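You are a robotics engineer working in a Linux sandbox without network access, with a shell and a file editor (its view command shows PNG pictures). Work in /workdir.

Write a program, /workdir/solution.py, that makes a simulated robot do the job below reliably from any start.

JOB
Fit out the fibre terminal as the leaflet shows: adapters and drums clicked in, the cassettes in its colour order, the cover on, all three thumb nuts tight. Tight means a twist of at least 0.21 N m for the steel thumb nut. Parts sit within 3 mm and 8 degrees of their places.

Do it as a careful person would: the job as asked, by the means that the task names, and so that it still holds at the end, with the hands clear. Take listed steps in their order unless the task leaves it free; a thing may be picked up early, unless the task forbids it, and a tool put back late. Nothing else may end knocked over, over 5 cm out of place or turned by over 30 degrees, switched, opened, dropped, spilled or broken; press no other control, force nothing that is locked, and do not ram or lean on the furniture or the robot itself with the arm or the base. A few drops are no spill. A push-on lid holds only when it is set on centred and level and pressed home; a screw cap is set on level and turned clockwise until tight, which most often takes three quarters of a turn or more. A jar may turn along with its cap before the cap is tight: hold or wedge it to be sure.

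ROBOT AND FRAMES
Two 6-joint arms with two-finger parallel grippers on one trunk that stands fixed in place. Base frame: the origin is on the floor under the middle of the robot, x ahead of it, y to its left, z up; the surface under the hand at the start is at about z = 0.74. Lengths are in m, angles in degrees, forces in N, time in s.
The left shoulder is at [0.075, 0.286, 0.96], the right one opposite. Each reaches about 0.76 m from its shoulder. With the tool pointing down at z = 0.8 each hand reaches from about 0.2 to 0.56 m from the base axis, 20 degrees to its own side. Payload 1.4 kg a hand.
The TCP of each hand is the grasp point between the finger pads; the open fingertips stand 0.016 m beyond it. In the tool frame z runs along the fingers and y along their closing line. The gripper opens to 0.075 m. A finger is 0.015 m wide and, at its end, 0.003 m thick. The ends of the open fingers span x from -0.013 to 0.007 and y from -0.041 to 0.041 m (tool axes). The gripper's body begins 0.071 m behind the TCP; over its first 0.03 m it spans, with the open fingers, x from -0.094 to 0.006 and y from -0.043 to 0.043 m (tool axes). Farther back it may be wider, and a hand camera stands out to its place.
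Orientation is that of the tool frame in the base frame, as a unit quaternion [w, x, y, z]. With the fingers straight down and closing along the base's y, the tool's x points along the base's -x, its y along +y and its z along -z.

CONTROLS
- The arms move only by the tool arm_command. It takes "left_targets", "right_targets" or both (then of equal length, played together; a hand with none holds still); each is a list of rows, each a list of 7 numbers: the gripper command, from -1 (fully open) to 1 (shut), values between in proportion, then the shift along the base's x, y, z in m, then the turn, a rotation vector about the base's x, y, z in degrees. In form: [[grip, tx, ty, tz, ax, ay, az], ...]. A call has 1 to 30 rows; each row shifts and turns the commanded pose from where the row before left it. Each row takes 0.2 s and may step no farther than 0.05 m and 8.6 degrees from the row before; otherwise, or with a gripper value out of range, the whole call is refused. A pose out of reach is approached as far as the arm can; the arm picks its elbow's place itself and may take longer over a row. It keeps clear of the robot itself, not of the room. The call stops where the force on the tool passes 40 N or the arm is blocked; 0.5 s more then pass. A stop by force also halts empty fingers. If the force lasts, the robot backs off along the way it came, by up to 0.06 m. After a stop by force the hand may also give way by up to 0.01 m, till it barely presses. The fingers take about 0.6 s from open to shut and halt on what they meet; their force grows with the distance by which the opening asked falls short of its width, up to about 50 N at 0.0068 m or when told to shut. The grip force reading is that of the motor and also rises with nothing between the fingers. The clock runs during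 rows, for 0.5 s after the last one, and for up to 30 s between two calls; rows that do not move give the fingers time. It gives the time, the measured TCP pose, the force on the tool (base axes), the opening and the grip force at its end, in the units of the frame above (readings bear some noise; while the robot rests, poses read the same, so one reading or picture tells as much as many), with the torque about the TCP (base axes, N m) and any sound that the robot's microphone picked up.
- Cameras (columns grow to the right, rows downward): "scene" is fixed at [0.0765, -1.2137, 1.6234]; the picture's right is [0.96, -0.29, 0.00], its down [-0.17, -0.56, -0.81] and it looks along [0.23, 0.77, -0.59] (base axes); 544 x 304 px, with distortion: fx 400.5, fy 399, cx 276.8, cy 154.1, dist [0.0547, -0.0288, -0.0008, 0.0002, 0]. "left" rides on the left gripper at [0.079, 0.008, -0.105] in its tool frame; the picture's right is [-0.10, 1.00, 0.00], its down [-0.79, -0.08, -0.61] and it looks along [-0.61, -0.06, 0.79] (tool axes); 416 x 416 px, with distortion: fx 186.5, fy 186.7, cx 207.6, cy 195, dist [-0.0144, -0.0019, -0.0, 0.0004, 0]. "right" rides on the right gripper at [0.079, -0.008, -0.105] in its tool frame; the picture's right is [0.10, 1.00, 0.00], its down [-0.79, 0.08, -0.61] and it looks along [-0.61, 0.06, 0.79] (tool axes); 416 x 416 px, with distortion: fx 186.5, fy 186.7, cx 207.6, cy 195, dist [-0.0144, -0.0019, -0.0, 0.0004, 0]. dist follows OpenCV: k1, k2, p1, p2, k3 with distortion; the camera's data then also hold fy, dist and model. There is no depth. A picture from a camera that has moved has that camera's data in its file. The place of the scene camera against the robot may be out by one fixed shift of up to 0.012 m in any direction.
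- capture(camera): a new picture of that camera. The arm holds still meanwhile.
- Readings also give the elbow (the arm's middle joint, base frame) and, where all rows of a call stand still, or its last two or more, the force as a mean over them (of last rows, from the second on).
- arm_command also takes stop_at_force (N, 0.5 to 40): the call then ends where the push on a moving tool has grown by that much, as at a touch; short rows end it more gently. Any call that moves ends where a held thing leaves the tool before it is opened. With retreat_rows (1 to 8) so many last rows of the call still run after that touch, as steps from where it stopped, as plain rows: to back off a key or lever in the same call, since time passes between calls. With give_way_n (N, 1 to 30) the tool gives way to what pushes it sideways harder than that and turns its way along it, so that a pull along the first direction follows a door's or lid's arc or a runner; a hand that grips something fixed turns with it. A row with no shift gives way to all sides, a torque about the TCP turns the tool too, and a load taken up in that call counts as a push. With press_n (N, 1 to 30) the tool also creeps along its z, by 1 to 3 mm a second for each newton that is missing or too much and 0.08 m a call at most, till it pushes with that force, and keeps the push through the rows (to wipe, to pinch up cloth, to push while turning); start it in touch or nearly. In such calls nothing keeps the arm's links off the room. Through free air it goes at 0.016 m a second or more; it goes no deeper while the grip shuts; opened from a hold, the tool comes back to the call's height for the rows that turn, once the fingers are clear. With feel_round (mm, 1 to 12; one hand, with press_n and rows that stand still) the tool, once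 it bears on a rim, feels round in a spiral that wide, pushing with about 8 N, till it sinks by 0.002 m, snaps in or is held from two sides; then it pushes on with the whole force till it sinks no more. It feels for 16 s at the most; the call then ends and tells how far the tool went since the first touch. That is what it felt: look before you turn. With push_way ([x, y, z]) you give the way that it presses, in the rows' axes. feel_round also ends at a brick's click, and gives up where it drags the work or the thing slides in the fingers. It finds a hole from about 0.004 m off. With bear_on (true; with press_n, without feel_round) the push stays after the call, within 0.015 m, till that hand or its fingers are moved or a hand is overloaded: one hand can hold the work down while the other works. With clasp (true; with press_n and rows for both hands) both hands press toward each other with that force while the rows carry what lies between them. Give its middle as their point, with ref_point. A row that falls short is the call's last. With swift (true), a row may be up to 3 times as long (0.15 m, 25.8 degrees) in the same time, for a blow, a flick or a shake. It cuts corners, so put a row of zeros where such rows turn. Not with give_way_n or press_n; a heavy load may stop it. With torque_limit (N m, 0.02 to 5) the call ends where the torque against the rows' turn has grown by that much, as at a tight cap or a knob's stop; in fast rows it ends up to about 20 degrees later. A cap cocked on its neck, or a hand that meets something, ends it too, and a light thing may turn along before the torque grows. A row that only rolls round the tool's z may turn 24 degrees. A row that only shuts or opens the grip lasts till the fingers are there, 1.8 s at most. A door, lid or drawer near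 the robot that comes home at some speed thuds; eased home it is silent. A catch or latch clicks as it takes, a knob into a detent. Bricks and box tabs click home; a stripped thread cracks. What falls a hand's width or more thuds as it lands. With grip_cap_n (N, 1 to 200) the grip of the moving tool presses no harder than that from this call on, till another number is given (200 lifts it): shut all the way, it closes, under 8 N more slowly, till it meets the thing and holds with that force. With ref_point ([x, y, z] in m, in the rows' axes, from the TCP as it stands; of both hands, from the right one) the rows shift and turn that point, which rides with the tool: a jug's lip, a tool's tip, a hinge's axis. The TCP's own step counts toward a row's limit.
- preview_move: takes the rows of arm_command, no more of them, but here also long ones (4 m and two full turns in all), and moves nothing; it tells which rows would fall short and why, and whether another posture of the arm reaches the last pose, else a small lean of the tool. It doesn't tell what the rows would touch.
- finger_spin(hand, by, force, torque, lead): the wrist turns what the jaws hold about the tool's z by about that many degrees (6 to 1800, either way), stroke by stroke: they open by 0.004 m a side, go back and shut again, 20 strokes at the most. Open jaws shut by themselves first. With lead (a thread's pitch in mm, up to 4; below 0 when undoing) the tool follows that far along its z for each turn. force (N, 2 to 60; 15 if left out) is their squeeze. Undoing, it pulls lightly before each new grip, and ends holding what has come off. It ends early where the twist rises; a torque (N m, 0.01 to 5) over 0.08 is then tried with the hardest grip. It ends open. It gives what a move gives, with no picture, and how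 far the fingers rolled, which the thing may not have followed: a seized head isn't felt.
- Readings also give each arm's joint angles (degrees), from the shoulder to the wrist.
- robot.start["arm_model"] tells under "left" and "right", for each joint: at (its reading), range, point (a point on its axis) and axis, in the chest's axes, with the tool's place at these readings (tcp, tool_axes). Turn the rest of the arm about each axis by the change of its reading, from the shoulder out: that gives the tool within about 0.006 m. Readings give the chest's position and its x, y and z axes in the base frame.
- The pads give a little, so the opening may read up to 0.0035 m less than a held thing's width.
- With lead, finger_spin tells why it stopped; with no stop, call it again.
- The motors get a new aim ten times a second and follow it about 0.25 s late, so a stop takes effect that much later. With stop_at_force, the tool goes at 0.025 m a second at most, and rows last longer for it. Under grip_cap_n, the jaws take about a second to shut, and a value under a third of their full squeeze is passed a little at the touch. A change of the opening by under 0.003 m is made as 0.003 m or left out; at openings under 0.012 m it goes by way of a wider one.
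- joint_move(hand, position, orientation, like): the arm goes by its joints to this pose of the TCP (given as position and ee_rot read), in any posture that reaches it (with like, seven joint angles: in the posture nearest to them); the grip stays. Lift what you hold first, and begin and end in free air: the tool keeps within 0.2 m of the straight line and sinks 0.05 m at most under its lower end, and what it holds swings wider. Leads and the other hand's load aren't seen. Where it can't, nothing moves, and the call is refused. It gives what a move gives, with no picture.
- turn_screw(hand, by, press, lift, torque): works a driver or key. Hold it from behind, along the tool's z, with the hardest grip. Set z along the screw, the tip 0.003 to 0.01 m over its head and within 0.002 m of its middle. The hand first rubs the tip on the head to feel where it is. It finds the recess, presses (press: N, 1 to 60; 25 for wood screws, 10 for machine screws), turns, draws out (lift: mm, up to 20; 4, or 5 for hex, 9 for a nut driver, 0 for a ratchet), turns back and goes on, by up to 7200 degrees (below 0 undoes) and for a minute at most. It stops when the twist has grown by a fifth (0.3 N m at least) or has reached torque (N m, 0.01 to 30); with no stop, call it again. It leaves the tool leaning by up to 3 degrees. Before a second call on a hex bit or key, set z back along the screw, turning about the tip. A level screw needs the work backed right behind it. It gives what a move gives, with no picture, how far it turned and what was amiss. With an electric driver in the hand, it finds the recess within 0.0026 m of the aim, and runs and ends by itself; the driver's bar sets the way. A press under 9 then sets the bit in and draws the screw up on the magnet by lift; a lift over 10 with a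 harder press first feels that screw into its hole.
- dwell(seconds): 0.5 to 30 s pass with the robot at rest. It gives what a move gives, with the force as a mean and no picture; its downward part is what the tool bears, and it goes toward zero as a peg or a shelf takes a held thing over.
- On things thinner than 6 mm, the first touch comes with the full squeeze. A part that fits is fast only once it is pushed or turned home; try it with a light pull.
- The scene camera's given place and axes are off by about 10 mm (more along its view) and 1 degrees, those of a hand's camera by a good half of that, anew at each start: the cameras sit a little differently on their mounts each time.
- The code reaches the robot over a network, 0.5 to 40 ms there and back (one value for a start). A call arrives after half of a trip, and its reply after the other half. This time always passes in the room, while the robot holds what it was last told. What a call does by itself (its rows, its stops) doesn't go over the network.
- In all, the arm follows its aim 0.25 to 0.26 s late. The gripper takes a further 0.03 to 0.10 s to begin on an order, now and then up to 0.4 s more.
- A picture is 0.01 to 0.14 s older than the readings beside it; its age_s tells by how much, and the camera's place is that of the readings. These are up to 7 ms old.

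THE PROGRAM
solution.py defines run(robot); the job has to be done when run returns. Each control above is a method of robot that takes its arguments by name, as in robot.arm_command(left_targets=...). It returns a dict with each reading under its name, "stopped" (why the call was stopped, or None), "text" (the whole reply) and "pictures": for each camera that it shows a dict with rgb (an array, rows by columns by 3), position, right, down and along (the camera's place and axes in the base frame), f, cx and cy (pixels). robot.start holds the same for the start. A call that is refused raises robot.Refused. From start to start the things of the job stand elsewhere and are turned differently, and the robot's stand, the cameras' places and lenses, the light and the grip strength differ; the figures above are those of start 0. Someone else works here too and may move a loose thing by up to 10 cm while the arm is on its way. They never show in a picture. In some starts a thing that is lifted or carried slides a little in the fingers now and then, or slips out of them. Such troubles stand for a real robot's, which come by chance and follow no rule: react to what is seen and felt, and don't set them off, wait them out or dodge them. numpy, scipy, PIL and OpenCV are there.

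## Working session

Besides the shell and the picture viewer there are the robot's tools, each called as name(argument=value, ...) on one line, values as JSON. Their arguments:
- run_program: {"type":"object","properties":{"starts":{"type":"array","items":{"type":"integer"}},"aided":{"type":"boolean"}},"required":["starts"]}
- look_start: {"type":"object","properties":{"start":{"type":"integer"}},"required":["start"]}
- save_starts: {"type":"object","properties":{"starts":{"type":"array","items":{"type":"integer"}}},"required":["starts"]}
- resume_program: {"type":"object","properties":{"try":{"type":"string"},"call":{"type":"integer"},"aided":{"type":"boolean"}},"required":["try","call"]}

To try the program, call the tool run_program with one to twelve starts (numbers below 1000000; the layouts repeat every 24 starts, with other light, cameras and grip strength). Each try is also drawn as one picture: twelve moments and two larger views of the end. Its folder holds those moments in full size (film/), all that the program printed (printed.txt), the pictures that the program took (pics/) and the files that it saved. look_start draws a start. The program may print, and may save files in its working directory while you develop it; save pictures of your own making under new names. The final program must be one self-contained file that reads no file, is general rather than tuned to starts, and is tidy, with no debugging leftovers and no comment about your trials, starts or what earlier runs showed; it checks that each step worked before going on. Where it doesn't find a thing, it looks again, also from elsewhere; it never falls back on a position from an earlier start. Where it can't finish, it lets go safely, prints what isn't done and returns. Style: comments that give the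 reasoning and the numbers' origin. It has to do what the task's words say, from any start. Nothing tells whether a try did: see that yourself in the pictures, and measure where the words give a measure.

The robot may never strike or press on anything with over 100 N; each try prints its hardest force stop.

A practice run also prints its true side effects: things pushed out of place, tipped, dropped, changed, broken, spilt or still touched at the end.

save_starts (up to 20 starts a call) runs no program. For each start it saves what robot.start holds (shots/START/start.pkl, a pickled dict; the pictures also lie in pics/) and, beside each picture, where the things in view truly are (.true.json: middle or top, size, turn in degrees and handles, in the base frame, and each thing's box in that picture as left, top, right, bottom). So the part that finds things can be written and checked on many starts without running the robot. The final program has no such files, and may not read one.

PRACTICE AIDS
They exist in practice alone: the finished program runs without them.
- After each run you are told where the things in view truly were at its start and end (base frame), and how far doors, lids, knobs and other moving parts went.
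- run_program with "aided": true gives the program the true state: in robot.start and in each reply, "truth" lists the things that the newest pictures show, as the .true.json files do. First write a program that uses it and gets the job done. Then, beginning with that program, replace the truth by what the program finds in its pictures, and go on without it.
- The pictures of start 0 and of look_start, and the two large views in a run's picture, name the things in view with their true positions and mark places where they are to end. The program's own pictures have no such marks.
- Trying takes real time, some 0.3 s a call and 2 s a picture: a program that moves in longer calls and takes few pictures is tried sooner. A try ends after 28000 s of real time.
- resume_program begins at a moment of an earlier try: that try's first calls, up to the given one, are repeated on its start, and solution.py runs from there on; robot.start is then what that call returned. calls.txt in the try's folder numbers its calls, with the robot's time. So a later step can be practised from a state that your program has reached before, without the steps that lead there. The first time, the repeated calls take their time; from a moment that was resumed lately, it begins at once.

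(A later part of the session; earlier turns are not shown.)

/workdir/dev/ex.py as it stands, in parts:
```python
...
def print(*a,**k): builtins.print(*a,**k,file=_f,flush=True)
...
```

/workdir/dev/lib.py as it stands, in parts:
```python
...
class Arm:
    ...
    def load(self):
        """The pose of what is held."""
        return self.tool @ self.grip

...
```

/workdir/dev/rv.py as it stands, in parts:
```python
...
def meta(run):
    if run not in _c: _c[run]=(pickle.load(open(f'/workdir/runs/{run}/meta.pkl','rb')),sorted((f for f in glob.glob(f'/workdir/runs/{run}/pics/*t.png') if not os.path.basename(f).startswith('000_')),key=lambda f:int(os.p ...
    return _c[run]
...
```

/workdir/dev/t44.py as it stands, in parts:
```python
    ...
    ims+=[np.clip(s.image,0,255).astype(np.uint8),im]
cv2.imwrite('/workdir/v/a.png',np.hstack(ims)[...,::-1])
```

run_program(starts=[396,397,398,399,400,401,402,403,404,405,406,407])

```text
start 396: the program ran to its end; ended at 3685 s after 1878 calls; force stops 0; side effects: none; picture: runs/034_start396/film.png
truly, at the start (base frame, m): terminal housing middle [0.572, 0.006, 0.777], turned -175.0 degrees; splitter cartridge middle [0.433, 0.335, 0.746], turned -87.0 degrees; blue splice cassette middle [0.457, 0.497, 0.744], turned 101.0 degrees; orange splice cassette middle [0.689, 0.227, 0.744], turned -104.0 degrees; green splice cassette middle [0.563, 0.236, 0.744], turned -114.0 degrees; brown splice cassette middle [0.801, 0.29, 0.744], turned 76.0 degrees; desiccant capsule middle [0.421, -0.239, 0.755], turned 62.0 degrees; cable grommet middle [0.627, -0.163, 0.751], turned 169.0 degrees; cable grommet middle [0.459, -0.201, 0.751], turned 180.0 degrees; cable grommet middle [0.362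, -0.314, 0.751], turned 179.0 degrees; clear cover middle [0.601, -0.325, 0.768], turned -87.0 degrees; single adapter middle [0.394, 0.184, 0.753], turned -90.0 degrees; twin adapter middle [0.399, 0.232, 0.753], turned -98.0 degrees; twin adapter middle [0.456, 0.18, 0.745], turned -86.0 degrees; twin adapter middle [0.395, 0.092, 0.753], turned -90.0 degrees; twin adapter middle [0.395, 0.003, 0.75], turned -88.0 degrees
truly, at the end (base frame, m): terminal housing middle [0.418, -0.154, 0.785], turned -117.0 degrees; splitter cartridge middle [0.433, -0.23, 0.768], turned -117.0 degrees; blue splice cassette middle [0.487, -0.127, 0.761], turned 63.0 degrees; orange splice cassette middle [0.486, -0.127, 0.77], turned -117.0 degrees; green splice cassette middle [0.486, -0.126, 0.778], turned 63.0 degrees; brown splice cassette middle [0.484, -0.126, 0.787], turned 63.0 degrees; desiccant capsule middle [0.412, -0.15, 0.767], turned 95.0 degrees; cable grommet middle [0.327, -0.107, 0.763], turned 63.0 degrees; cable grommet middle [0.295, -0.169, 0.763], turned -117.0 degrees; cable grommet middle [0.359, -0.045, 0.763], turned -117.0 degrees; clear cover middle [0.415, -0.152, 0.811], turned 63.0 degrees; single adapter middle [0.404, -0.062, 0.768], turned 63.0 degrees; twin adapter middle [0.39, -0.089, 0.767], turned 63.0 degrees; twin adapter middle [0.356, -0.157, 0.767], turned 63.0 degrees; twin adapter middle [0.338, -0.191, 0.767], turned 63.0 degrees; twin adapter middle [0.373, -0.123, 0.767], turned 63.0 degrees
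Setback: the grommet does not sit well in the fingers
Setback: the grommet is not where it was
Setback: the grommet does not sit well in the fingers
Setback: the grommet does not sit well in the fingers
Setback: the cover cannot be taken as planned
Setback: the housing is not where it was
Setback: the right arm: it did not get to its place
Setback: the right arm: it did not get to its place
Setback: the right arm: it did not get to its place
Setback: the right arm: it did not get to its place
Setback: the right arm: it did not get to its place
Setback: the housing is not to be seen
Setback: the housing is not to be seen
Setback: the housing is not to be seen
Setback: the housing is not to be seen
Setback: the housing is not to be seen
Setback: the housing is not to be seen
Setback: the housing is not to be seen
Setback: the housing is not to be seen
Setback: the housing is not to be seen
Setback: the housing is not to be seen
Setback: the housing is not to be seen
Setback: the housing is not to be seen
Setback: the housing is not to be seen
Setback: the housing is not to be seen
Not done: left cover nut, right cover nut

start 397: the program ran to its end; ended at 2664 s after 1787 calls; force stops 0; side effects: none; picture: runs/034_start397/film.png
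truly, at the start (base frame, m): terminal housing middle [0.623, 0.038, 0.777], turned -104.0 degrees; splitter cartridge middle [0.56, 0.291, 0.746], turned 48.0 degrees; blue splice cassette middle [0.618, 0.472, 0.744], turned -96.0 degrees; orange splice cassette middle [0.703, 0.266, 0.744], turned -105.0 degrees; green splice cassette middle [0.488, 0.521, 0.744], turned -156.0 degrees; brown splice cassette middle [0.767, 0.453, 0.744], turned 36.0 degrees; desiccant capsule middle [0.602, -0.166, 0.755], turned -42.0 degrees; cable grommet middle [0.395, 0.068, 0.751], turned 165.0 degrees; cable grommet middle [0.455, -0.107, 0.751], turned -33.0 degrees; cable grommet middle [0.453, -0.446, 0.751], turned 62.0 degrees; clear cover middle [0.726, -0.347, 0.768], turned 169.0 degrees; single adapter middle [0.445, 0.183, 0.753], turned -90.0 degrees; twin adapter middle [0.445, 0.279, 0.753], turned -90.0 degrees; twin adapter middle [0.445, 0.228, 0.753], turned -90.0 degrees; twin adapter middle [0.445, 0.142, 0.753], turned -90.0 degrees; twin adapter middle [0.445, 0.091, 0.753], turned -90.0 degrees
truly, at the end (base frame, m): terminal housing middle [0.511, 0.447, 0.777], turned -61.0 degrees; splitter cartridge middle [0.582, 0.415, 0.756], turned 119.0 degrees; blue splice cassette middle [0.526, 0.517, 0.748], turned 118.0 degrees; orange splice cassette middle [0.526, 0.517, 0.757], turned 119.0 degrees; green splice cassette middle [0.526, 0.517, 0.766], turned 119.0 degrees; brown splice cassette middle [0.526, 0.518, 0.775], turned -61.0 degrees; desiccant capsule middle [0.504, 0.443, 0.759], turned -61.0 degrees; cable grommet middle [0.387, 0.458, 0.763], turned 119.0 degrees; cable grommet middle [0.421, 0.396, 0.763], turned -61.0 degrees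; cable grommet middle [0.455, 0.335, 0.763], turned 119.0 degrees; clear cover middle [0.511, 0.447, 0.802], turned 119.0 degrees; twin adapter middle [0.497, 0.359, 0.763], turned 119.0 degrees; twin adapter middle [0.478, 0.393, 0.763], turned -61.0 degrees; twin adapter middle [0.442, 0.459, 0.763], turned 119.0 degrees; twin adapter middle [0.46, 0.426, 0.763], turned 119.0 degrees; slack drum middle [0.474, 0.497, 0.755], turned -49.0 degrees
The terminal is fitted out.

start 398: the program ran to its end; ended at 2265 s after 1455 calls; force stops 0; side effects: none; picture: runs/034_start398/film.png
truly, at the start (base frame, m): terminal housing middle [0.524, 0.015, 0.777], turned -84.0 degrees; splitter cartridge middle [0.483, 0.343, 0.746], turned 84.0 degrees; blue splice cassette middle [0.622, 0.451, 0.744], turned 16.0 degrees; orange splice cassette middle [0.61, 0.217, 0.744], turned 0.0 degrees; green splice cassette middle [0.467, 0.233, 0.744], turned 172.0 degrees; brown splice cassette middle [0.775, 0.329, 0.744], turned 89.0 degrees; desiccant capsule middle [0.346, -0.234, 0.755], turned -97.0 degrees; cable grommet middle [0.301, -0.165, 0.751], turned -7.0 degrees; cable grommet middle [0.647, -0.156, 0.751], turned -166.0 degrees; cable grommet middle [0.363, -0.329, 0.751], turned 78.0 degrees; clear cover middle [0.539, -0.408, 0.768], turned 78.0 degrees; single adapter middle [0.342, 0.134, 0.753], turned -90.0 degrees; twin adapter middle [0.338, 0.232, 0.753], turned -88.0 degrees; twin adapter middle [0.345, 0.178, 0.753], turned -90.0 degrees; twin adapter middle [0.345, 0.092, 0.753], turned -90.0 degrees; twin adapter middle [0.358, -0.045, 0.745], turned -117.0 degrees
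truly, at the end (base frame, m): terminal housing middle [0.465, 0.053, 0.777], turned -95.0 degrees; splitter cartridge middle [0.506, -0.013, 0.756], turned 85.0 degrees; blue splice cassette middle [0.517, 0.103, 0.748], turned -95.0 degrees; orange splice cassette middle [0.517, 0.104, 0.757], turned -96.0 degrees; green splice cassette middle [0.518, 0.104, 0.766], turned 85.0 degrees; brown splice cassette middle [0.517, 0.103, 0.775], turned -95.0 degrees; desiccant capsule middle [0.458, 0.054, 0.759], turned -133.0 degrees; cable grommet middle [0.356, -0.007, 0.763], turned 85.0 degrees; cable grommet middle [0.369, 0.133, 0.763], turned -95.0 degrees; cable grommet middle [0.362, 0.063, 0.763], turned 85.0 degrees; clear cover middle [0.466, 0.053, 0.802], turned -95.0 degrees; single adapter middle [0.418, 0.134, 0.763], turned -95.0 degrees; twin adapter middle [0.404, -0.011, 0.763], turned -96.0 degrees; twin adapter middle [0.411, 0.065, 0.763], turned -95.0 degrees; twin adapter middle [0.415, 0.102, 0.763], turned -96.0 degrees; twin adapter middle [0.408, 0.027, 0.763], turned -95.0 degrees
Setback: the thumb nut has left the fingers
Setback: the thumb nut has left the fingers
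The terminal is fitted out.

start 399: the program ran to its end; ended at 2383 s after 1583 calls; force stops 0; side effects: none; picture: runs/034_start399/film.png
truly, at the start (base frame, m): terminal housing middle [0.553, -0.064, 0.777], turned -98.0 degrees; splitter cartridge middle [0.316, 0.261, 0.746], turned -175.0 degrees; blue splice cassette middle [0.582, 0.319, 0.744], turned -109.0 degrees; orange splice cassette middle [0.444, 0.239, 0.744], turned 75.0 degrees; green splice cassette middle [0.566, 0.161, 0.744], turned -96.0 degrees; brown splice cassette middle [0.745, 0.198, 0.744], turned 154.0 degrees; desiccant capsule middle [0.308, -0.406, 0.755], turned -137.0 degrees; cable grommet middle [0.383, -0.137, 0.751], turned 20.0 degrees; cable grommet middle [0.358, -0.42, 0.751], turned 26.0 degrees; cable grommet middle [0.387, -0.507, 0.751], turned -15.0 degrees; clear cover middle [0.553, -0.413, 0.768], turned 82.0 degrees; single adapter middle [0.337, 0.086, 0.753], turned -90.0 degrees; twin adapter middle [0.407, 0.126, 0.745], turned -87.0 degrees; twin adapter middle [0.344, 0.142, 0.753], turned -93.0 degrees; twin adapter middle [0.361, -0.077, 0.745], turned -63.0 degrees; twin adapter middle [0.346, 0.008, 0.753], turned -99.0 degrees
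truly, at the end (base frame, m): terminal housing middle [0.473, -0.093, 0.777], turned -84.0 degrees; splitter cartridge middle [0.526, -0.15, 0.756], turned -84.0 degrees; blue splice cassette middle [0.513, -0.033, 0.748], turned 97.0 degrees; orange splice cassette middle [0.513, -0.033, 0.757], turned -83.0 degrees; green splice cassette middle [0.513, -0.033, 0.766], turned -84.0 degrees; brown splice cassette middle [0.513, -0.033, 0.775], turned 96.0 degrees; desiccant capsule middle [0.465, -0.095, 0.759], turned -74.0 degrees; cable grommet middle [0.362, -0.035, 0.763], turned 96.0 degrees; cable grommet middle [0.378, -0.175, 0.763], turned 96.0 degrees; cable grommet middle [0.37, -0.105, 0.763], turned 96.0 degrees; clear cover middle [0.473, -0.092, 0.802], turned -83.0 degrees; single adapter middle [0.41, -0.024, 0.763], turned -84.0 degrees; twin adapter middle [0.413, -0.055, 0.763], turned -84.0 degrees; twin adapter middle [0.426, -0.169, 0.763], turned -84.0 degrees; twin adapter middle [0.417, -0.093, 0.763], turned -84.0 degrees; twin adapter middle [0.422, -0.131, 0.763], turned -84.0 degrees
Setback: the grommet is not where it was
The terminal is fitted out.

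start 400: the program ran to its end; ended at 3088 s after 1981 calls; force stops 0; side effects: none; picture: runs/034_start400/film.png
truly, at the start (base frame, m): terminal housing middle [0.501, -0.063, 0.777], turned -91.0 degrees; splitter cartridge middle [0.422, 0.18, 0.746], turned 72.0 degrees; blue splice cassette middle [0.465, 0.365, 0.744], turned 83.0 degrees; orange splice cassette middle [0.693, 0.29, 0.744], turned 97.0 degrees; green splice cassette middle [0.604, 0.145, 0.744], turned -116.0 degrees; brown splice cassette middle [0.583, 0.274, 0.744], turned 135.0 degrees; desiccant capsule middle [0.345, -0.171, 0.755], turned -20.0 degrees; cable grommet middle [0.381, -0.514, 0.751], turned 68.0 degrees; cable grommet middle [0.353, -0.096, 0.751], turned -67.0 degrees; cable grommet middle [0.322, -0.418, 0.751], turned 115.0 degrees; clear cover middle [0.534, -0.398, 0.768], turned -93.0 degrees; single adapter middle [0.345, 0.083, 0.753], turned -90.0 degrees; twin adapter middle [0.349, 0.18, 0.753], turned -96.0 degrees; twin adapter middle [0.345, 0.128, 0.753], turned -90.0 degrees; twin adapter middle [0.345, 0.042, 0.753], turned -90.0 degrees; twin adapter middle [0.342, -0.016, 0.753], turned -93.0 degrees
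truly, at the end (base frame, m): terminal housing middle [0.479, 0.114, 0.777], turned -86.0 degrees; splitter cartridge middle [0.53, 0.055, 0.756], turned 94.0 degrees; blue splice cassette middle [0.522, 0.172, 0.748], turned 94.0 degrees; orange splice cassette middle [0.523, 0.173, 0.757], turned -86.0 degrees; green splice cassette middle [0.522, 0.173, 0.766], turned -86.0 degrees; brown splice cassette middle [0.522, 0.172, 0.775], turned -87.0 degrees; desiccant capsule middle [0.471, 0.114, 0.759], turned -16.0 degrees; cable grommet middle [0.381, 0.038, 0.763], turned -86.0 degrees; cable grommet middle [0.372, 0.178, 0.763], turned -86.0 degrees; cable grommet middle [0.376, 0.108, 0.763], turned -86.0 degrees; clear cover middle [0.478, 0.114, 0.802], turned 94.0 degrees; single adapter middle [0.419, 0.187, 0.763], turned -86.0 degrees; twin adapter middle [0.429, 0.041, 0.763], turned -86.0 degrees; twin adapter middle [0.426, 0.079, 0.763], turned -86.0 degrees; twin adapter middle [0.424, 0.117, 0.763], turned -86.0 degrees; twin adapter middle [0.421, 0.155, 0.763], turned -86.0 degrees
Setback: the left arm: stopped in row 24 (left hand): the held thing left the tool; the commanded pose is now the measured one
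Setback: the brown cassette has left the fingers
Setback: the stack nut cannot be fitted as it is held
Setback: the grommet is not where it was
Setback: the thumb nut is not where it was
Setback: the right cover nut cannot be fitted as it is held
Setback: the right arm: stopped in row 4 (right hand): the held thing left the tool; the commanded pose is now the measured one
Setback: the thumb nut has left the fingers
Setback: the thumb nut has left the fingers
The terminal is fitted out.

start 401: the program ran to its end; ended at 2661 s after 1656 calls; force stops 0; side effects: none; picture: runs/034_start401/film.png
truly, at the start (base frame, m): terminal housing middle [0.581, -0.116, 0.777], turned -4.0 degrees; splitter cartridge middle [0.493, 0.144, 0.746], turned -118.0 degrees; blue splice cassette middle [0.409, 0.273, 0.744], turned -79.0 degrees; orange splice cassette middle [0.679, 0.094, 0.744], turned 84.0 degrees; green splice cassette middle [0.597, 0.088, 0.744], turned -92.0 degrees; brown splice cassette middle [0.605, 0.285, 0.744], turned -14.0 degrees; desiccant capsule middle [0.37, -0.469, 0.755], turned 64.0 degrees; cable grommet middle [0.372, -0.18, 0.751], turned -10.0 degrees; cable grommet middle [0.426, -0.566, 0.751], turned -71.0 degrees; cable grommet middle [0.346, -0.281, 0.751], turned -46.0 degrees; clear cover middle [0.595, -0.441, 0.768], turned -96.0 degrees; single adapter middle [0.395, 0.033, 0.753], turned -90.0 degrees; twin adapter middle [0.401, 0.158, 0.753], turned -104.0 degrees; twin adapter middle [0.395, 0.078, 0.753], turned -90.0 degrees; twin adapter middle [0.395, -0.008, 0.753], turned -90.0 degrees; twin adapter middle [0.466, 0.062, 0.745], turned -94.0 degrees
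truly, at the end (base frame, m): terminal housing middle [0.528, -0.139, 0.777], turned -84.0 degrees; splitter cartridge middle [0.582, -0.195, 0.756], turned 96.0 degrees; blue splice cassette middle [0.569, -0.08, 0.748], turned -84.0 degrees; orange splice cassette middle [0.57, -0.079, 0.757], turned -84.0 degrees; green splice cassette middle [0.569, -0.08, 0.766], turned -83.0 degrees; brown splice cassette middle [0.569, -0.08, 0.775], turned -83.0 degrees; desiccant capsule middle [0.521, -0.139, 0.759], turned -69.0 degrees; cable grommet middle [0.433, -0.219, 0.763], turned -84.0 degrees; cable grommet middle [0.418, -0.08, 0.763], turned -84.0 degrees; cable grommet middle [0.426, -0.15, 0.763], turned -84.0 degrees; clear cover middle [0.529, -0.137, 0.802], turned 96.0 degrees; single adapter middle [0.465, -0.069, 0.763], turned 96.0 degrees; twin adapter middle [0.481, -0.214, 0.763], turned 96.0 degrees; twin adapter middle [0.469, -0.101, 0.763], turned 96.0 degrees; twin adapter middle [0.473, -0.138, 0.763], turned 96.0 degrees; twin adapter middle [0.477, -0.176, 0.763], turned 96.0 degrees
Setback: the drum is not where it was
Setback: the drum is not where it was
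Setback: the drum is not where it was
Setback: the grommet is not where it was
The terminal is fitted out.

start 402: the program ran to its end; ended at 2119 s after 1380 calls; force stops 0; side effects: none; picture: runs/034_start402/film.png
truly, at the start (base frame, m): terminal housing middle [0.455, -0.113, 0.777], turned -92.0 degrees; splitter cartridge middle [0.475, 0.079, 0.746], turned 89.0 degrees; blue splice cassette middle [0.481, 0.344, 0.744], turned -146.0 degrees; orange splice cassette middle [0.564, 0.12, 0.744], turned -86.0 degrees; green splice cassette middle [0.337, 0.289, 0.744], turned 41.0 degrees; brown splice cassette middle [0.666, 0.355, 0.744], turned 107.0 degrees; desiccant capsule middle [0.289, -0.601, 0.755], turned 73.0 degrees; cable grommet middle [0.317, -0.528, 0.751], turned 67.0 degrees; cable grommet middle [0.436, -0.272, 0.751], turned 176.0 degrees; cable grommet middle [0.308, -0.459, 0.751], turned 52.0 degrees; clear cover middle [0.493, -0.489, 0.768], turned -2.0 degrees; single adapter middle [0.298, 0.065, 0.753], turned -91.0 degrees; twin adapter middle [0.286, 0.17, 0.75], turned -83.0 degrees; twin adapter middle [0.385, 0.073, 0.745], turned -83.0 degrees; twin adapter middle [0.295, -0.008, 0.753], turned -90.0 degrees; twin adapter middle [0.299, -0.072, 0.753], turned -90.0 degrees
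truly, at the end (base frame, m): terminal housing middle [0.452, -0.105, 0.777], turned -94.0 degrees; splitter cartridge middle [0.495, -0.171, 0.756], turned 86.0 degrees; blue splice cassette middle [0.503, -0.054, 0.748], turned 86.0 degrees; orange splice cassette middle [0.503, -0.055, 0.757], turned -94.0 degrees; green splice cassette middle [0.503, -0.054, 0.766], turned 86.0 degrees; brown splice cassette middle [0.502, -0.054, 0.775], turned 87.0 degrees; desiccant capsule middle [0.444, -0.105, 0.759], turned 147.0 degrees; cable grommet middle [0.354, -0.029, 0.763], turned -94.0 degrees; cable grommet middle [0.344, -0.168, 0.763], turned -94.0 degrees; cable grommet middle [0.349, -0.099, 0.763], turned 86.0 degrees; clear cover middle [0.453, -0.104, 0.802], turned 86.0 degrees; single adapter middle [0.402, -0.026, 0.763], turned -94.0 degrees; twin adapter middle [0.392, -0.171, 0.763], turned -94.0 degrees; twin adapter middle [0.395, -0.133, 0.763], turned -94.0 degrees; twin adapter middle [0.4, -0.057, 0.763], turned -94.0 degrees; twin adapter middle [0.397, -0.095, 0.763], turned -94.0 degrees
Setback: the green adapter cannot be taken as planned
Setback: the grommet is not where it was
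Setback: the left cover nut cannot be fitted as it is held
The terminal is fitted out.

start 403: the program ran to its end; ended at 2668 s after 1515 calls; force stops 0; side effects: none; picture: runs/034_start403/film.png
truly, at the start (base frame, m): terminal housing middle [0.525, 0.045, 0.777], turned -89.0 degrees; splitter cartridge middle [0.423, 0.239, 0.746], turned 114.0 degrees; blue splice cassette middle [0.521, 0.457, 0.744], turned 72.0 degrees; orange splice cassette middle [0.615, 0.249, 0.744], turned -98.0 degrees; green splice cassette middle [0.52, 0.274, 0.744], turned -87.0 degrees; brown splice cassette middle [0.765, 0.438, 0.744], turned -168.0 degrees; desiccant capsule middle [0.379, -0.391, 0.755], turned -14.0 degrees; cable grommet middle [0.315, -0.319, 0.751], turned -93.0 degrees; cable grommet middle [0.332, -0.365, 0.751], turned 162.0 degrees; cable grommet middle [0.51, -0.46, 0.751], turned 34.0 degrees; clear cover middle [0.555, -0.26, 0.768], turned -92.0 degrees; single adapter middle [0.345, 0.183, 0.753], turned -90.0 degrees; twin adapter middle [0.335, 0.33, 0.745], turned -76.0 degrees; twin adapter middle [0.345, 0.235, 0.753], turned -92.0 degrees; twin adapter middle [0.345, 0.142, 0.753], turned -90.0 degrees; twin adapter middle [0.343, 0.079, 0.753], turned -93.0 degrees
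truly, at the end (base frame, m): terminal housing middle [0.467, 0.046, 0.777], turned -87.0 degrees; splitter cartridge middle [0.517, -0.012, 0.756], turned 93.0 degrees; blue splice cassette middle [0.51, 0.104, 0.748], turned -87.0 degrees; orange splice cassette middle [0.51, 0.104, 0.757], turned 93.0 degrees; green splice cassette middle [0.51, 0.104, 0.766], turned 93.0 degrees; brown splice cassette middle [0.51, 0.104, 0.775], turned 93.0 degrees; desiccant capsule middle [0.458, 0.046, 0.759], turned 38.0 degrees; cable grommet middle [0.359, 0.11, 0.763], turned -87.0 degrees; cable grommet middle [0.363, 0.04, 0.763], turned -87.0 degrees; cable grommet middle [0.368, -0.029, 0.763], turned 93.0 degrees; clear cover middle [0.467, 0.047, 0.802], turned -87.0 degrees; single adapter middle [0.407, 0.119, 0.763], turned -87.0 degrees; twin adapter middle [0.416, -0.026, 0.763], turned 94.0 degrees; twin adapter middle [0.413, 0.012, 0.763], turned -87.0 degrees; twin adapter middle [0.411, 0.05, 0.763], turned -87.0 degrees; twin adapter middle [0.409, 0.088, 0.763], turned -87.0 degrees
Setback: the green adapter was not gripped properly
Setback: the green adapter is out of reach
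Setback: the green adapter was not gripped properly
Setback: the green adapter is out of reach
Setback: the green adapter is out of reach
Setback: the green adapter is out of reach
Setback: the green adapter is out of reach
Setback: the green adapter is out of reach
Setback: the green adapter is out of reach
Setback: the green adapter is out of reach
Setback: the green adapter is out of reach
Setback: the green adapter is out of reach
The terminal is fitted out.

start 404: the program ran to its end; ended at 2369 s after 1517 calls; force stops 1, the hardest at 40 N; side effects: none; picture: runs/034_start404/film.png
truly, at the start (base frame, m): terminal housing middle [0.493, -0.041, 0.777], turned -100.0 degrees; splitter cartridge middle [0.388, 0.214, 0.746], turned -95.0 degrees; blue splice cassette middle [0.28, 0.341, 0.744], turned 97.0 degrees; orange splice cassette middle [0.43, 0.469, 0.744], turned 36.0 degrees; green splice cassette middle [0.501, 0.177, 0.744], turned 35.0 degrees; brown splice cassette middle [0.731, 0.32, 0.744], turned 86.0 degrees; desiccant capsule middle [0.286, -0.127, 0.755], turned 94.0 degrees; cable grommet middle [0.258, -0.314, 0.751], turned 58.0 degrees; cable grommet middle [0.314, -0.029, 0.751], turned 136.0 degrees; cable grommet middle [0.39, -0.222, 0.751], turned 120.0 degrees; clear cover middle [0.554, -0.394, 0.768], turned 94.0 degrees; single adapter middle [0.297, 0.139, 0.753], turned -93.0 degrees; twin adapter middle [0.29, 0.246, 0.753], turned -91.0 degrees; twin adapter middle [0.3, 0.192, 0.753], turned -89.0 degrees; twin adapter middle [0.295, 0.092, 0.753], turned -90.0 degrees; twin adapter middle [0.295, 0.026, 0.753], turned -92.0 degrees
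truly, at the end (base frame, m): terminal housing middle [0.451, -0.003, 0.777], turned -73.0 degrees; splitter cartridge middle [0.515, -0.049, 0.756], turned -73.0 degrees; blue splice cassette middle [0.48, 0.063, 0.748], turned 107.0 degrees; orange splice cassette middle [0.48, 0.064, 0.757], turned -73.0 degrees; green splice cassette middle [0.479, 0.064, 0.766], turned 107.0 degrees; brown splice cassette middle [0.479, 0.063, 0.775], turned 107.0 degrees; desiccant capsule middle [0.444, -0.005, 0.759], turned 82.0 degrees; cable grommet middle [0.373, -0.101, 0.763], turned 107.0 degrees; cable grommet middle [0.332, 0.033, 0.763], turned 107.0 degrees; cable grommet middle [0.352, -0.034, 0.763], turned -73.0 degrees; clear cover middle [0.451, -0.003, 0.802], turned -72.0 degrees; single adapter middle [0.376, 0.053, 0.763], turned -73.0 degrees; twin adapter middle [0.419, -0.086, 0.763], turned -73.0 degrees; twin adapter middle [0.385, 0.023, 0.763], turned -73.0 degrees; twin adapter middle [0.396, -0.013, 0.763], turned -73.0 degrees; twin adapter middle [0.408, -0.05, 0.763], turned -73.0 degrees
Setback: the green adapter cannot be taken as planned
Setback: the left arm: stopped in row 1 (left hand): the force on the tool passed its limit at 40 N (the readings are from after the stop); the commanded pose is now the measured one
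Setback: the blue cassette cannot be fitted as it is held
Setback: the brown cassette does not enter its guides
Setback: the grommet is not where it was
The terminal is fitted out.

start 405: the program ran to its end; ended at 2238 s after 1425 calls; force stops 0; side effects: none; picture: runs/034_start405/film.png
truly, at the start (base frame, m): terminal housing middle [0.505, -0.065, 0.777], turned -90.0 degrees; splitter cartridge middle [0.414, 0.126, 0.746], turned -94.0 degrees; blue splice cassette middle [0.483, 0.354, 0.744], turned 109.0 degrees; orange splice cassette middle [0.665, 0.158, 0.744], turned -94.0 degrees; green splice cassette middle [0.532, 0.151, 0.744], turned 125.0 degrees; brown splice cassette middle [0.703, 0.308, 0.744], turned -127.0 degrees; desiccant capsule middle [0.452, -0.247, 0.755], turned 17.0 degrees; cable grommet middle [0.36, -0.249, 0.751], turned -112.0 degrees; cable grommet middle [0.368, -0.529, 0.751], turned -143.0 degrees; cable grommet middle [0.414, -0.516, 0.751], turned -64.0 degrees; clear cover middle [0.645, -0.424, 0.768], turned -178.0 degrees; single adapter middle [0.345, 0.083, 0.753], turned -90.0 degrees; twin adapter middle [0.345, 0.179, 0.753], turned -90.0 degrees; twin adapter middle [0.345, 0.128, 0.753], turned -90.0 degrees; twin adapter middle [0.345, 0.042, 0.753], turned -90.0 degrees; twin adapter middle [0.345, -0.009, 0.753], turned -90.0 degrees
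truly, at the end (base frame, m): terminal housing middle [0.476, 0.049, 0.777], turned -90.0 degrees; splitter cartridge middle [0.523, -0.013, 0.756], turned -90.0 degrees; blue splice cassette middle [0.524, 0.104, 0.748], turned 90.0 degrees; orange splice cassette middle [0.523, 0.103, 0.757], turned -90.0 degrees; green splice cassette middle [0.524, 0.104, 0.766], turned -90.0 degrees; brown splice cassette middle [0.523, 0.104, 0.775], turned -90.0 degrees; desiccant capsule middle [0.469, 0.049, 0.759], turned 29.0 degrees; cable grommet middle [0.373, -0.021, 0.763], turned -90.0 degrees; cable grommet middle [0.373, 0.119, 0.763], turned -90.0 degrees; cable grommet middle [0.373, 0.049, 0.763], turned 90.0 degrees; clear cover middle [0.475, 0.049, 0.802], turned -90.0 degrees; single adapter middle [0.421, 0.125, 0.763], turned -90.0 degrees; twin adapter middle [0.421, -0.021, 0.763], turned -90.0 degrees; twin adapter middle [0.421, 0.017, 0.763], turned -90.0 degrees; twin adapter middle [0.421, 0.093, 0.763], turned -91.0 degrees; twin adapter middle [0.421, 0.055, 0.763], turned -90.0 degrees
The terminal is fitted out.

start 406: the program ran to its end; ended at 2435 s after 1512 calls; force stops 0; side effects: none; picture: runs/034_start406/film.png
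truly, at the start (base frame, m): terminal housing middle [0.455, -0.115, 0.777], turned -90.0 degrees; splitter cartridge middle [0.426, 0.301, 0.746], turned -2.0 degrees; blue splice cassette middle [0.451, 0.109, 0.744], turned -91.0 degrees; orange splice cassette middle [0.57, 0.121, 0.744], turned -95.0 degrees; green splice cassette middle [0.373, 0.139, 0.744], turned 94.0 degrees; brown splice cassette middle [0.589, 0.263, 0.744], turned -88.0 degrees; desiccant capsule middle [0.364, -0.419, 0.755], turned -41.0 degrees; cable grommet middle [0.308, -0.416, 0.751], turned 70.0 degrees; cable grommet middle [0.302, -0.189, 0.751], turned 49.0 degrees; cable grommet middle [0.266, -0.37, 0.751], turned -13.0 degrees; clear cover middle [0.512, -0.454, 0.768], turned 93.0 degrees; single adapter middle [0.295, 0.033, 0.753], turned -90.0 degrees; twin adapter middle [0.294, 0.164, 0.751], turned -84.0 degrees; twin adapter middle [0.3, 0.105, 0.753], turned -94.0 degrees; twin adapter middle [0.295, -0.008, 0.753], turned -90.0 degrees; twin adapter middle [0.295, -0.059, 0.753], turned -90.0 degrees
truly, at the end (base frame, m): terminal housing middle [0.442, -0.112, 0.777], turned -92.0 degrees; splitter cartridge middle [0.487, -0.175, 0.756], turned 88.0 degrees; blue splice cassette middle [0.49, -0.059, 0.748], turned 88.0 degrees; orange splice cassette middle [0.49, -0.058, 0.757], turned 88.0 degrees; green splice cassette middle [0.49, -0.059, 0.766], turned 89.0 degrees; brown splice cassette middle [0.489, -0.058, 0.775], turned -92.0 degrees; desiccant capsule middle [0.434, -0.111, 0.759], turned 8.0 degrees; cable grommet middle [0.339, -0.109, 0.763], turned -92.0 degrees; cable grommet middle [0.341, -0.039, 0.763], turned 88.0 degrees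; cable grommet middle [0.336, -0.178, 0.763], turned 89.0 degrees; clear cover middle [0.442, -0.11, 0.802], turned -91.0 degrees; single adapter middle [0.389, -0.034, 0.763], turned -91.0 degrees; twin adapter middle [0.385, -0.18, 0.763], turned -91.0 degrees; twin adapter middle [0.388, -0.066, 0.763], turned -92.0 degrees; twin adapter middle [0.387, -0.104, 0.763], turned -91.0 degrees; twin adapter middle [0.386, -0.142, 0.763], turned -91.0 degrees
Setback: the green adapter is not where it was
Setback: the blue cassette is not where it was
Setback: the blue cassette is not where it was
Setback: the drum is not where it was
Setback: the drum is not where it was
Setback: the drum is not where it was
Setback: the grommet is not where it was
Setback: the right arm: stopped in row 3 (right hand): the held thing left the tool; the commanded pose is now the measured one
Setback: the cover has left the fingers
The terminal is fitted out.

start 407: the program ran to its end; ended at 3896 s after 2470 calls; force stops 0; side effects: none; picture: runs/034_start407/film.png
truly, at the start (base frame, m): terminal housing middle [0.593, 0.093, 0.777], turned -89.0 degrees; splitter cartridge middle [0.538, 0.303, 0.746], turned 105.0 degrees; blue splice cassette middle [0.598, 0.434, 0.744], turned -73.0 degrees; orange splice cassette middle [0.79, 0.292, 0.744], turned -73.0 degrees; green splice cassette middle [0.643, 0.305, 0.744], turned -108.0 degrees; brown splice cassette middle [0.624, 0.604, 0.744], turned -62.0 degrees; desiccant capsule middle [0.463, -0.391, 0.755], turned -110.0 degrees; cable grommet middle [0.733, 0.127, 0.751], turned -119.0 degrees; cable grommet middle [0.478, -0.167, 0.751], turned 44.0 degrees; cable grommet middle [0.487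, -0.251, 0.751], turned -64.0 degrees; clear cover middle [0.646, -0.188, 0.768], turned -89.0 degrees; single adapter middle [0.445, 0.233, 0.753], turned -90.0 degrees; twin adapter middle [0.447, 0.343, 0.753], turned -102.0 degrees; twin adapter middle [0.447, 0.288, 0.753], turned -88.0 degrees; twin adapter middle [0.445, 0.192, 0.753], turned -90.0 degrees; twin adapter middle [0.447, 0.104, 0.751], turned -92.0 degrees
truly, at the end (base frame, m): terminal housing middle [0.464, -0.059, 0.777], turned -4.0 degrees; splitter cartridge middle [0.529, -0.017, 0.756], turned 176.0 degrees; desiccant capsule middle [0.463, -0.067, 0.759], turned -32.0 degrees; cable grommet middle [0.526, -0.167, 0.763], turned 175.0 degrees; cable grommet middle [0.456, -0.161, 0.763], turned -4.0 degrees; cable grommet middle [0.386, -0.156, 0.763], turned 176.0 degrees; clear cover middle [0.465, -0.059, 0.802], turned 175.0 degrees; single adapter middle [0.384, -0.108, 0.763], turned -5.0 degrees; twin adapter middle [0.415, -0.11, 0.763], turned 176.0 degrees; twin adapter middle [0.491, -0.116, 0.763], turned -4.0 degrees; twin adapter middle [0.453, -0.113, 0.763], turned -4.0 degrees; twin adapter middle [0.529, -0.119, 0.763], turned -5.0 degrees; slack drum middle [0.401, -0.062, 0.755], turned -174.0 degrees; slack drum middle [0.525, -0.071, 0.755], turned -34.0 degrees; steel thumb nut middle [0.578, -0.181, 0.754], turned 180.0 degrees
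Setback: the left arm: stopped in row 5 (left hand): the held thing left the tool; the commanded pose is now the measured one
Setback: the splitter has left the fingers
Setback: there is no better place for the housing
Setback: there is no better place for the housing
Setback: there is no better place for the housing
Setback: the right cover nut does not take its thread
Setback: the right cover nut does not take its thread
Setback: the right cover nut does not take its thread
Setback: the right cover nut cannot be fitted as it is held
Setback: the right cover nut does not take its thread
Setback: the right arm: stopped in row 5 (right hand): the held thing left the tool; the commanded pose is now the measured one
Setback: the thumb nut has left the fingers
Setback: the thumb nut is out of reach
Setback: the right camera cannot get a view
Setback: the thumb nut was not gripped properly
Setback: the thumb nut was not gripped properly
Setback: the thumb nut was not gripped properly
Setback: the thumb nut is out of reach
Setback: the right camera cannot get a view
Setback: the thumb nut cannot be taken as planned
Setback: the thumb nut cannot be taken as planned
Setback: the thumb nut is not where it was
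Setback: the thumb nut is out of reach
Setback: the thumb nut is out of reach
Setback: the right camera cannot get a view
Not done: right cover nut
```

```bash
cd /workdir; ls runs/034_start396 runs/034_start396/film; ls runs/034_start396/pics | wc -l; tail -n 3 runs/034_start396/calls.txt | cut -c1-400; ls runs/034_start396/pics | tail -n 4; cat runs/034_start396/pics/$(ls runs/034_start396/pics | tail -n 2 | head -n 1)
```

```text
runs/034_start396:
calls.txt
film
film.png
pics
printed.txt
solution.py

runs/034_start396/film:
00_0s.png
01_98s.png
02_192s.png
03_372s.png
04_577s.png
05_970s.png
06_1199s.png
07_1642s.png
08_2020s.png
09_2807s.png
10_3301s.png
11_3685s.png
756
1876 3666.4 s dwell
1877 3666.4 s capture
1878 3685.0 s arm_command
987_left.json
987_left.png
995_left.json
995_left.png
{"position": [0.5275, 0.1625, 0.8778], "right": [-0.8564, 0.5156, 0.0252], "down": [0.321, 0.4938, 0.8081], "along": [0.4043, 0.7002, -0.5885], "f": 186.5, "cx": 207.6, "cy": 195.0, "fy": 186.7, "dist": [-0.0144, -0.0019, -0.0, 0.0004, 0], "model": "radial", "age_s": 0.051}
```

View /workdir/runs/034_start396/film.png

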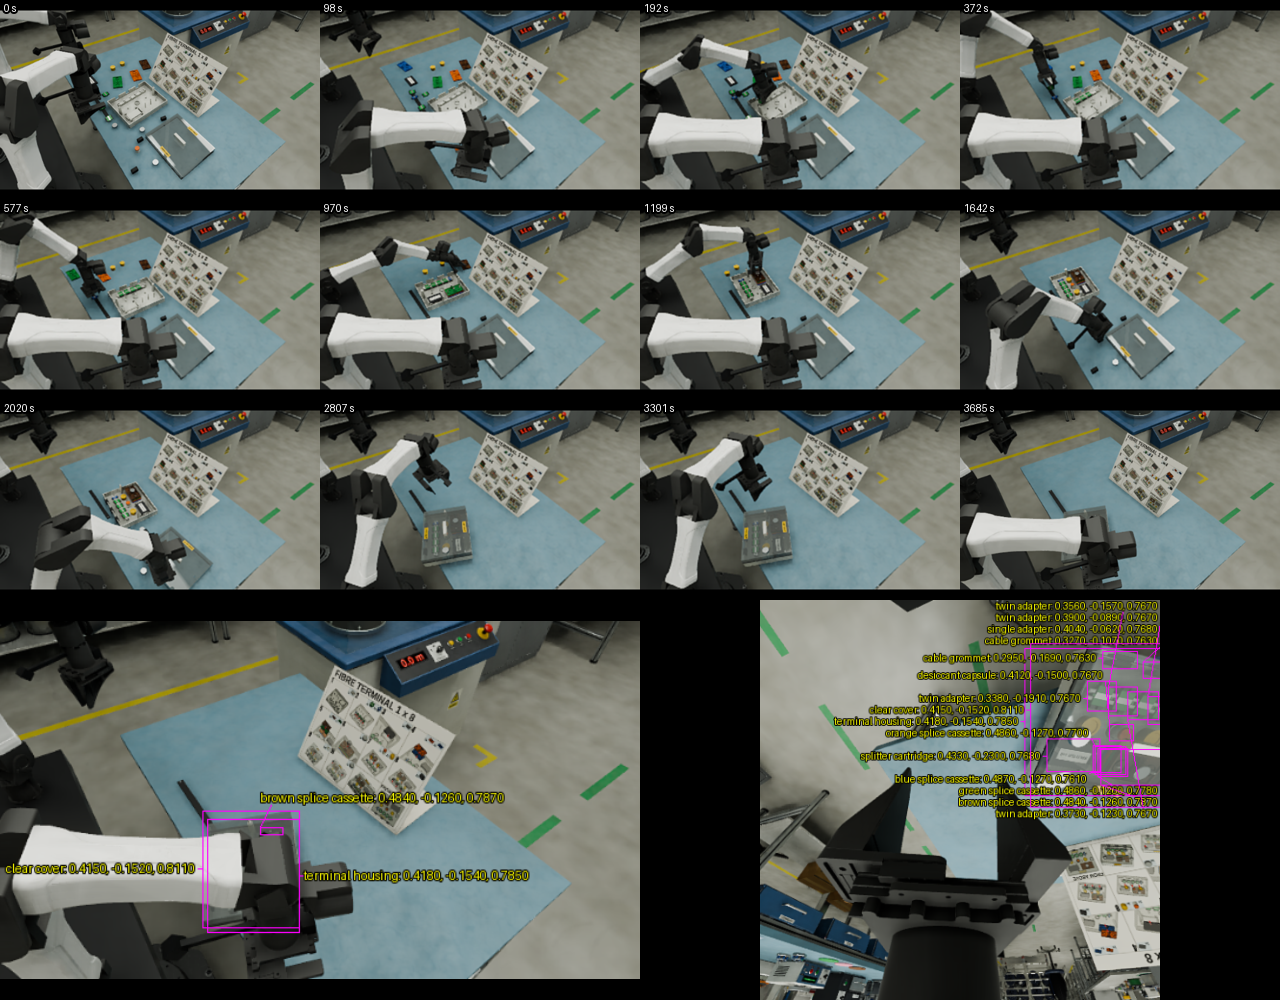

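View /workdir/runs/034_start407/film.png

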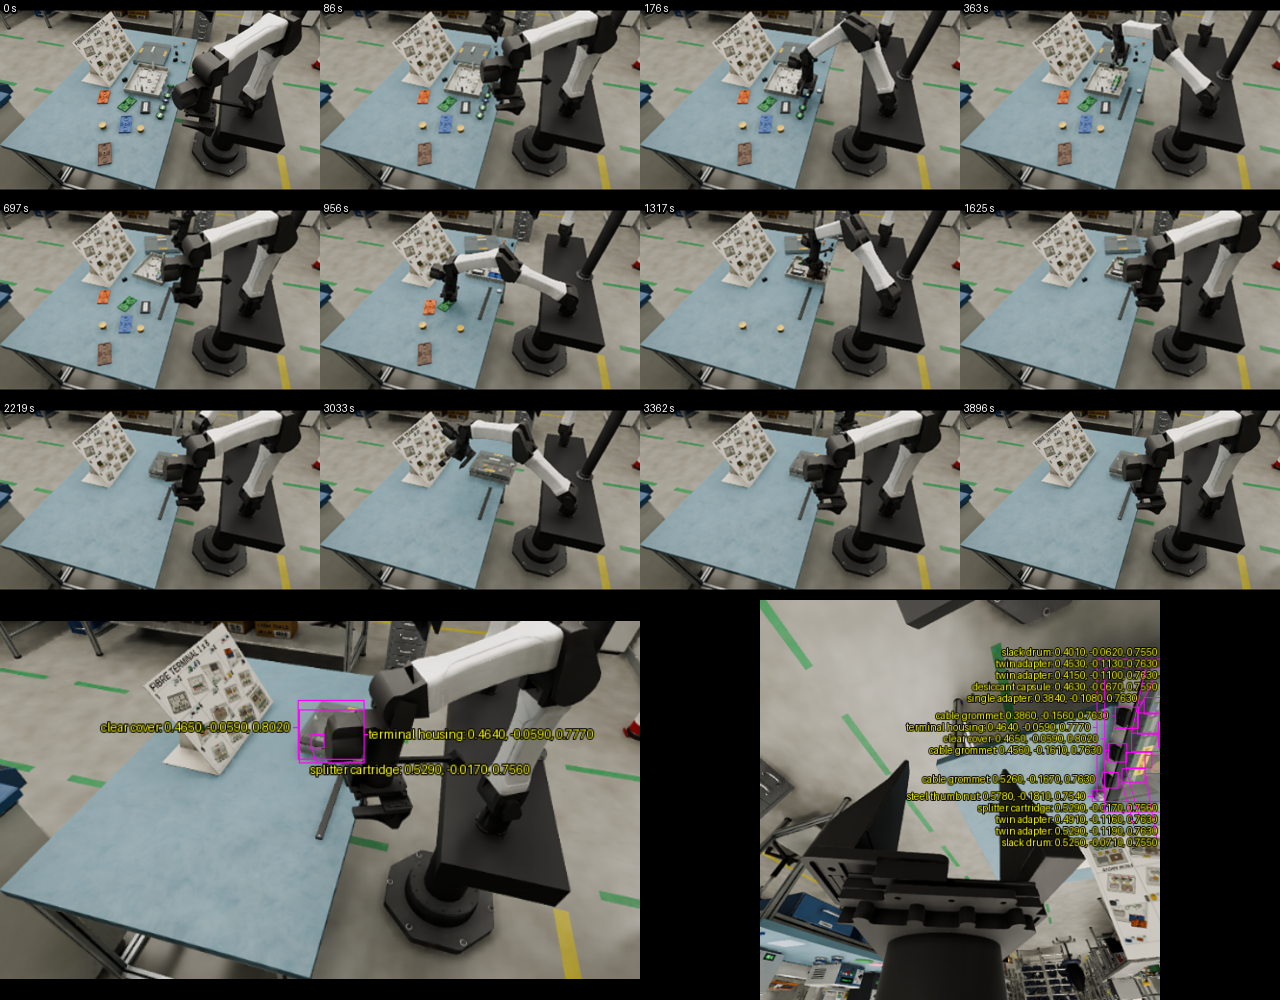

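```bash
cd /workdir/dev; cat > cs.py <<'E'
"contact sheet of a run without logs: python cs.py RUN t0 t1 [step] [size] [n]   or   RUN c c1 c2 ..."
import sys,glob,os,cv2,numpy as np,json
run=sys.argv[1]; d=f'/workdir/runs/{run}'
T={int(l.split()[0]):float(l.split()[1]) for l in open(d+'/calls.txt') if l[0].isdigit()}
P=sorted((int(os.path.basename(f).split('_')[0]),f) for f in glob.glob(d+'/pics/*t.png'))
o=dict(a.split('=') for a in sys.argv if '=' in a); A=[a for a in sys.argv[2:] if '=' not in a]
if A[0]=='c': sel=[p for p in P if p[0] in map(int,A[1:])]
else: sel=[p for p in P if float(A[0])<=T.get(p[0],0)<=float(A[1])][::int(o.get('step',1))]
s=int(o.get('s',260)); n=int(o.get('n',6)); ims=[]
for c,f in sel[:int(o.get('max',30))]:
    im=cv2.imread(f)
    if 'crop' in o: x,y,w=map(int,o['crop'].split(',')); im=im[y:y+w,x:x+w]
    im=cv2.resize(im,(s,s),interpolation=cv2.INTER_AREA if s<im.shape[0] else cv2.INTER_CUBIC); cv2.putText(im,f'{c} {T[c]:.0f}s {os.path.basename(f).split("_")[1][0]}',(2,13),0,.45,(0,255,255),1,cv2.LINE_AA); ims.append(im)
print(len(sel),'pictures')
while len(ims)%n: ims.append(ims[0]*0)
cv2.imwrite('/workdir/v/a.png',np.vstack([np.hstack(ims[i:i+n]) for i in range(0,len(ims),n)]))
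E
python cs.py 034_start396 2020 2600 step=2 s=250 max=30
```

```text
15 pictures
```

View /workdir/v/a.png

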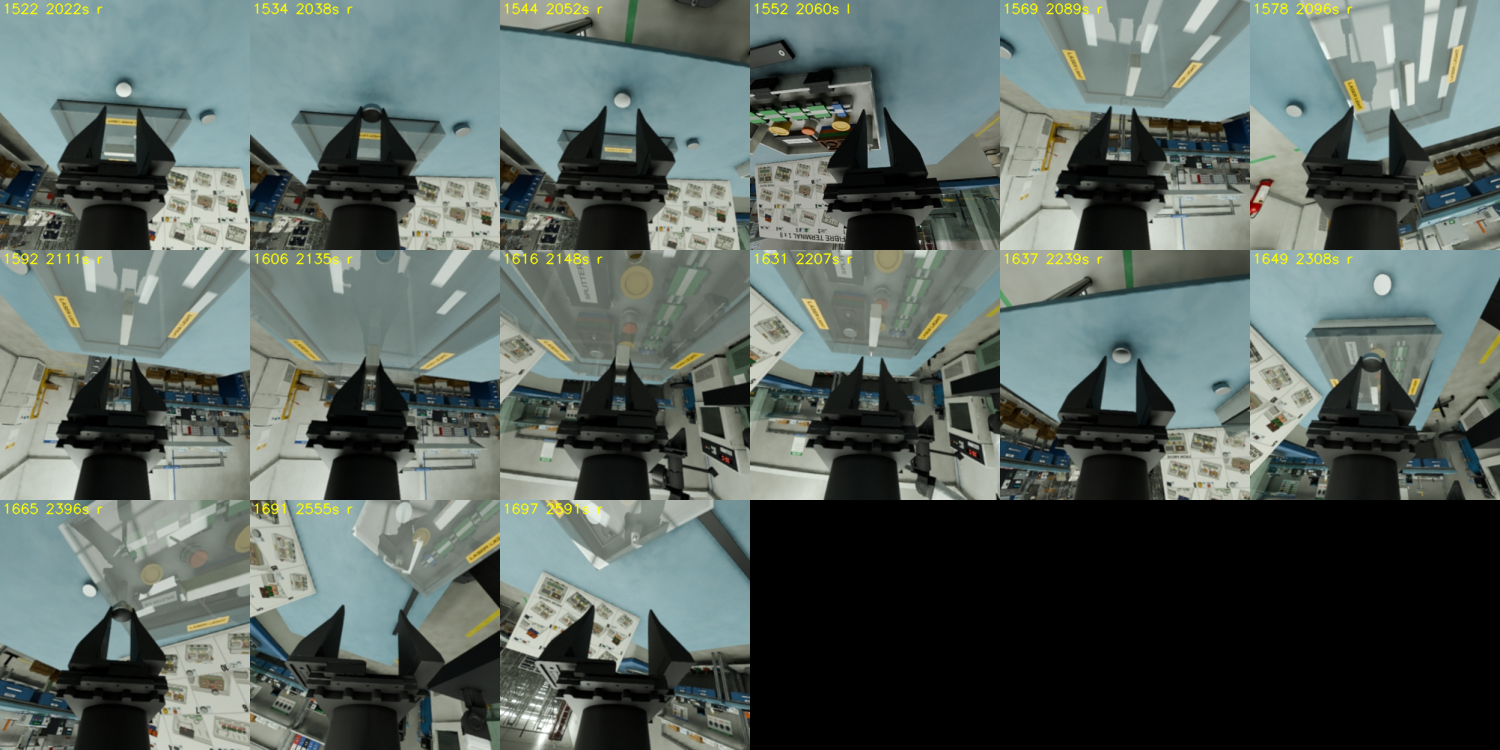

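```bash
cd /workdir/dev; python cs.py 034_start396 2230 2640 s=380 n=4 max=12; sed -n 1635,1700p ../runs/034_start396/calls.txt | awk '{printf "%s:%s:%s ", $1,$2,substr($4,1,3)}'; echo; python - <<'E'
import json,glob,os
for f in sorted(glob.glob('/workdir/runs/034_start396/pics/1[67]*.json')):
    c=int(os.path.basename(f).split('_')[0])
    if 1635<c<1705: j=json.load(open(f)); print(os.path.basename(f),j['position'],j['along'])
E
```

```text
11 pictures
1635:2221.5:cap 1636:2237.8:arm 1637:2238.9:dwe 1638:2238.9:cap 1639:2254.5:arm 1640:2255.5:dwe 1641:2255.6:cap 1642:2272.6:arm 1643:2273.6:dwe 1644:2273.6:cap 1645:2289.8:arm 1646:2290.8:dwe 1647:2290.8:cap 1648:2306.6:arm 1649:2307.6:dwe 1650:2307.7:cap 1651:2322.9:arm 1652:2324.0:dwe 1653:2324.0:cap 1654:2341.4:arm 1655:2342.4:dwe 1656:2342.4:cap 1657:2357.9:arm 1658:2358.9:dwe 1659:2358.9:cap 1660:2375.9:arm 1661:2376.9:dwe 1662:2376.9:cap 1663:2394.5:arm 1664:2395.6:dwe 1665:2395.6:cap 1666:2412.3:arm 1667:2413.3:dwe 1668:2413.3:cap 1669:2427.9:arm 1670:2428.9:dwe 1671:2428.9:cap 1672:2445.9:arm 1673:2446.9:dwe 1674:2447.0:cap 1675:2462.0:arm 1676:2463.0:dwe 1677:2463.1:cap 1678:2481.1:arm 1679:2482.1:dwe 1680:2482.1:cap 1681:2499.7:arm 1682:2500.7:dwe 1683:2500.8:cap 1684:2518.0:arm 1685:2519.1:dwe 1686:2519.1:cap 1687:2534.0:arm 1688:2535.0:dwe 1689:2535.1:cap 1690:2554.0:arm 1691:2555.0:dwe 1692:2555.1:cap 1693:2571.8:arm 1694:2572.8:dwe 1695:2572.8:cap 1696:2590.2:arm 1697:2591.2:dwe 1698:2591.2:cap 1699:2608.8:arm 1700:2609.9:dwe 
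1637_right.json [0.2868, -0.335, 0.8617] [0.7904, -0.0683, -0.6088]
1646_right.json [0.2848, -0.3352, 0.8779] [0.7785, -0.071, -0.6236]
1649_right.json [0.5085, -0.1687, 0.9504] [0.1228, 0.7412, -0.6599]
1656_right.json [0.5106, -0.1709, 0.9296] [0.1152, 0.7471, -0.6547]
1665_right.json [0.4279, -0.0407, 0.9292] [0.7022, -0.2977, -0.6467]
1688_right.json [0.3614, -0.0396, 1.0385] [0.8112, 0.3055, -0.4988]
1691_right.json [0.4679, -0.1073, 1.0565] [0.0747, 0.7579, -0.6481]
1694_right.json [0.271, 0.0749, 1.0405] [0.8414, 0.0321, -0.5394]
1697_right.json [0.3857, -0.0595, 1.0161] [0.8129, 0.394, -0.4291]
1700_right.json [0.3192, -0.0568, 1.0534] [0.7657, 0.1864, -0.6156]
1703_right.json [0.4103, 0.0875, 1.0526] [0.7633, -0.1877, -0.6181]
```

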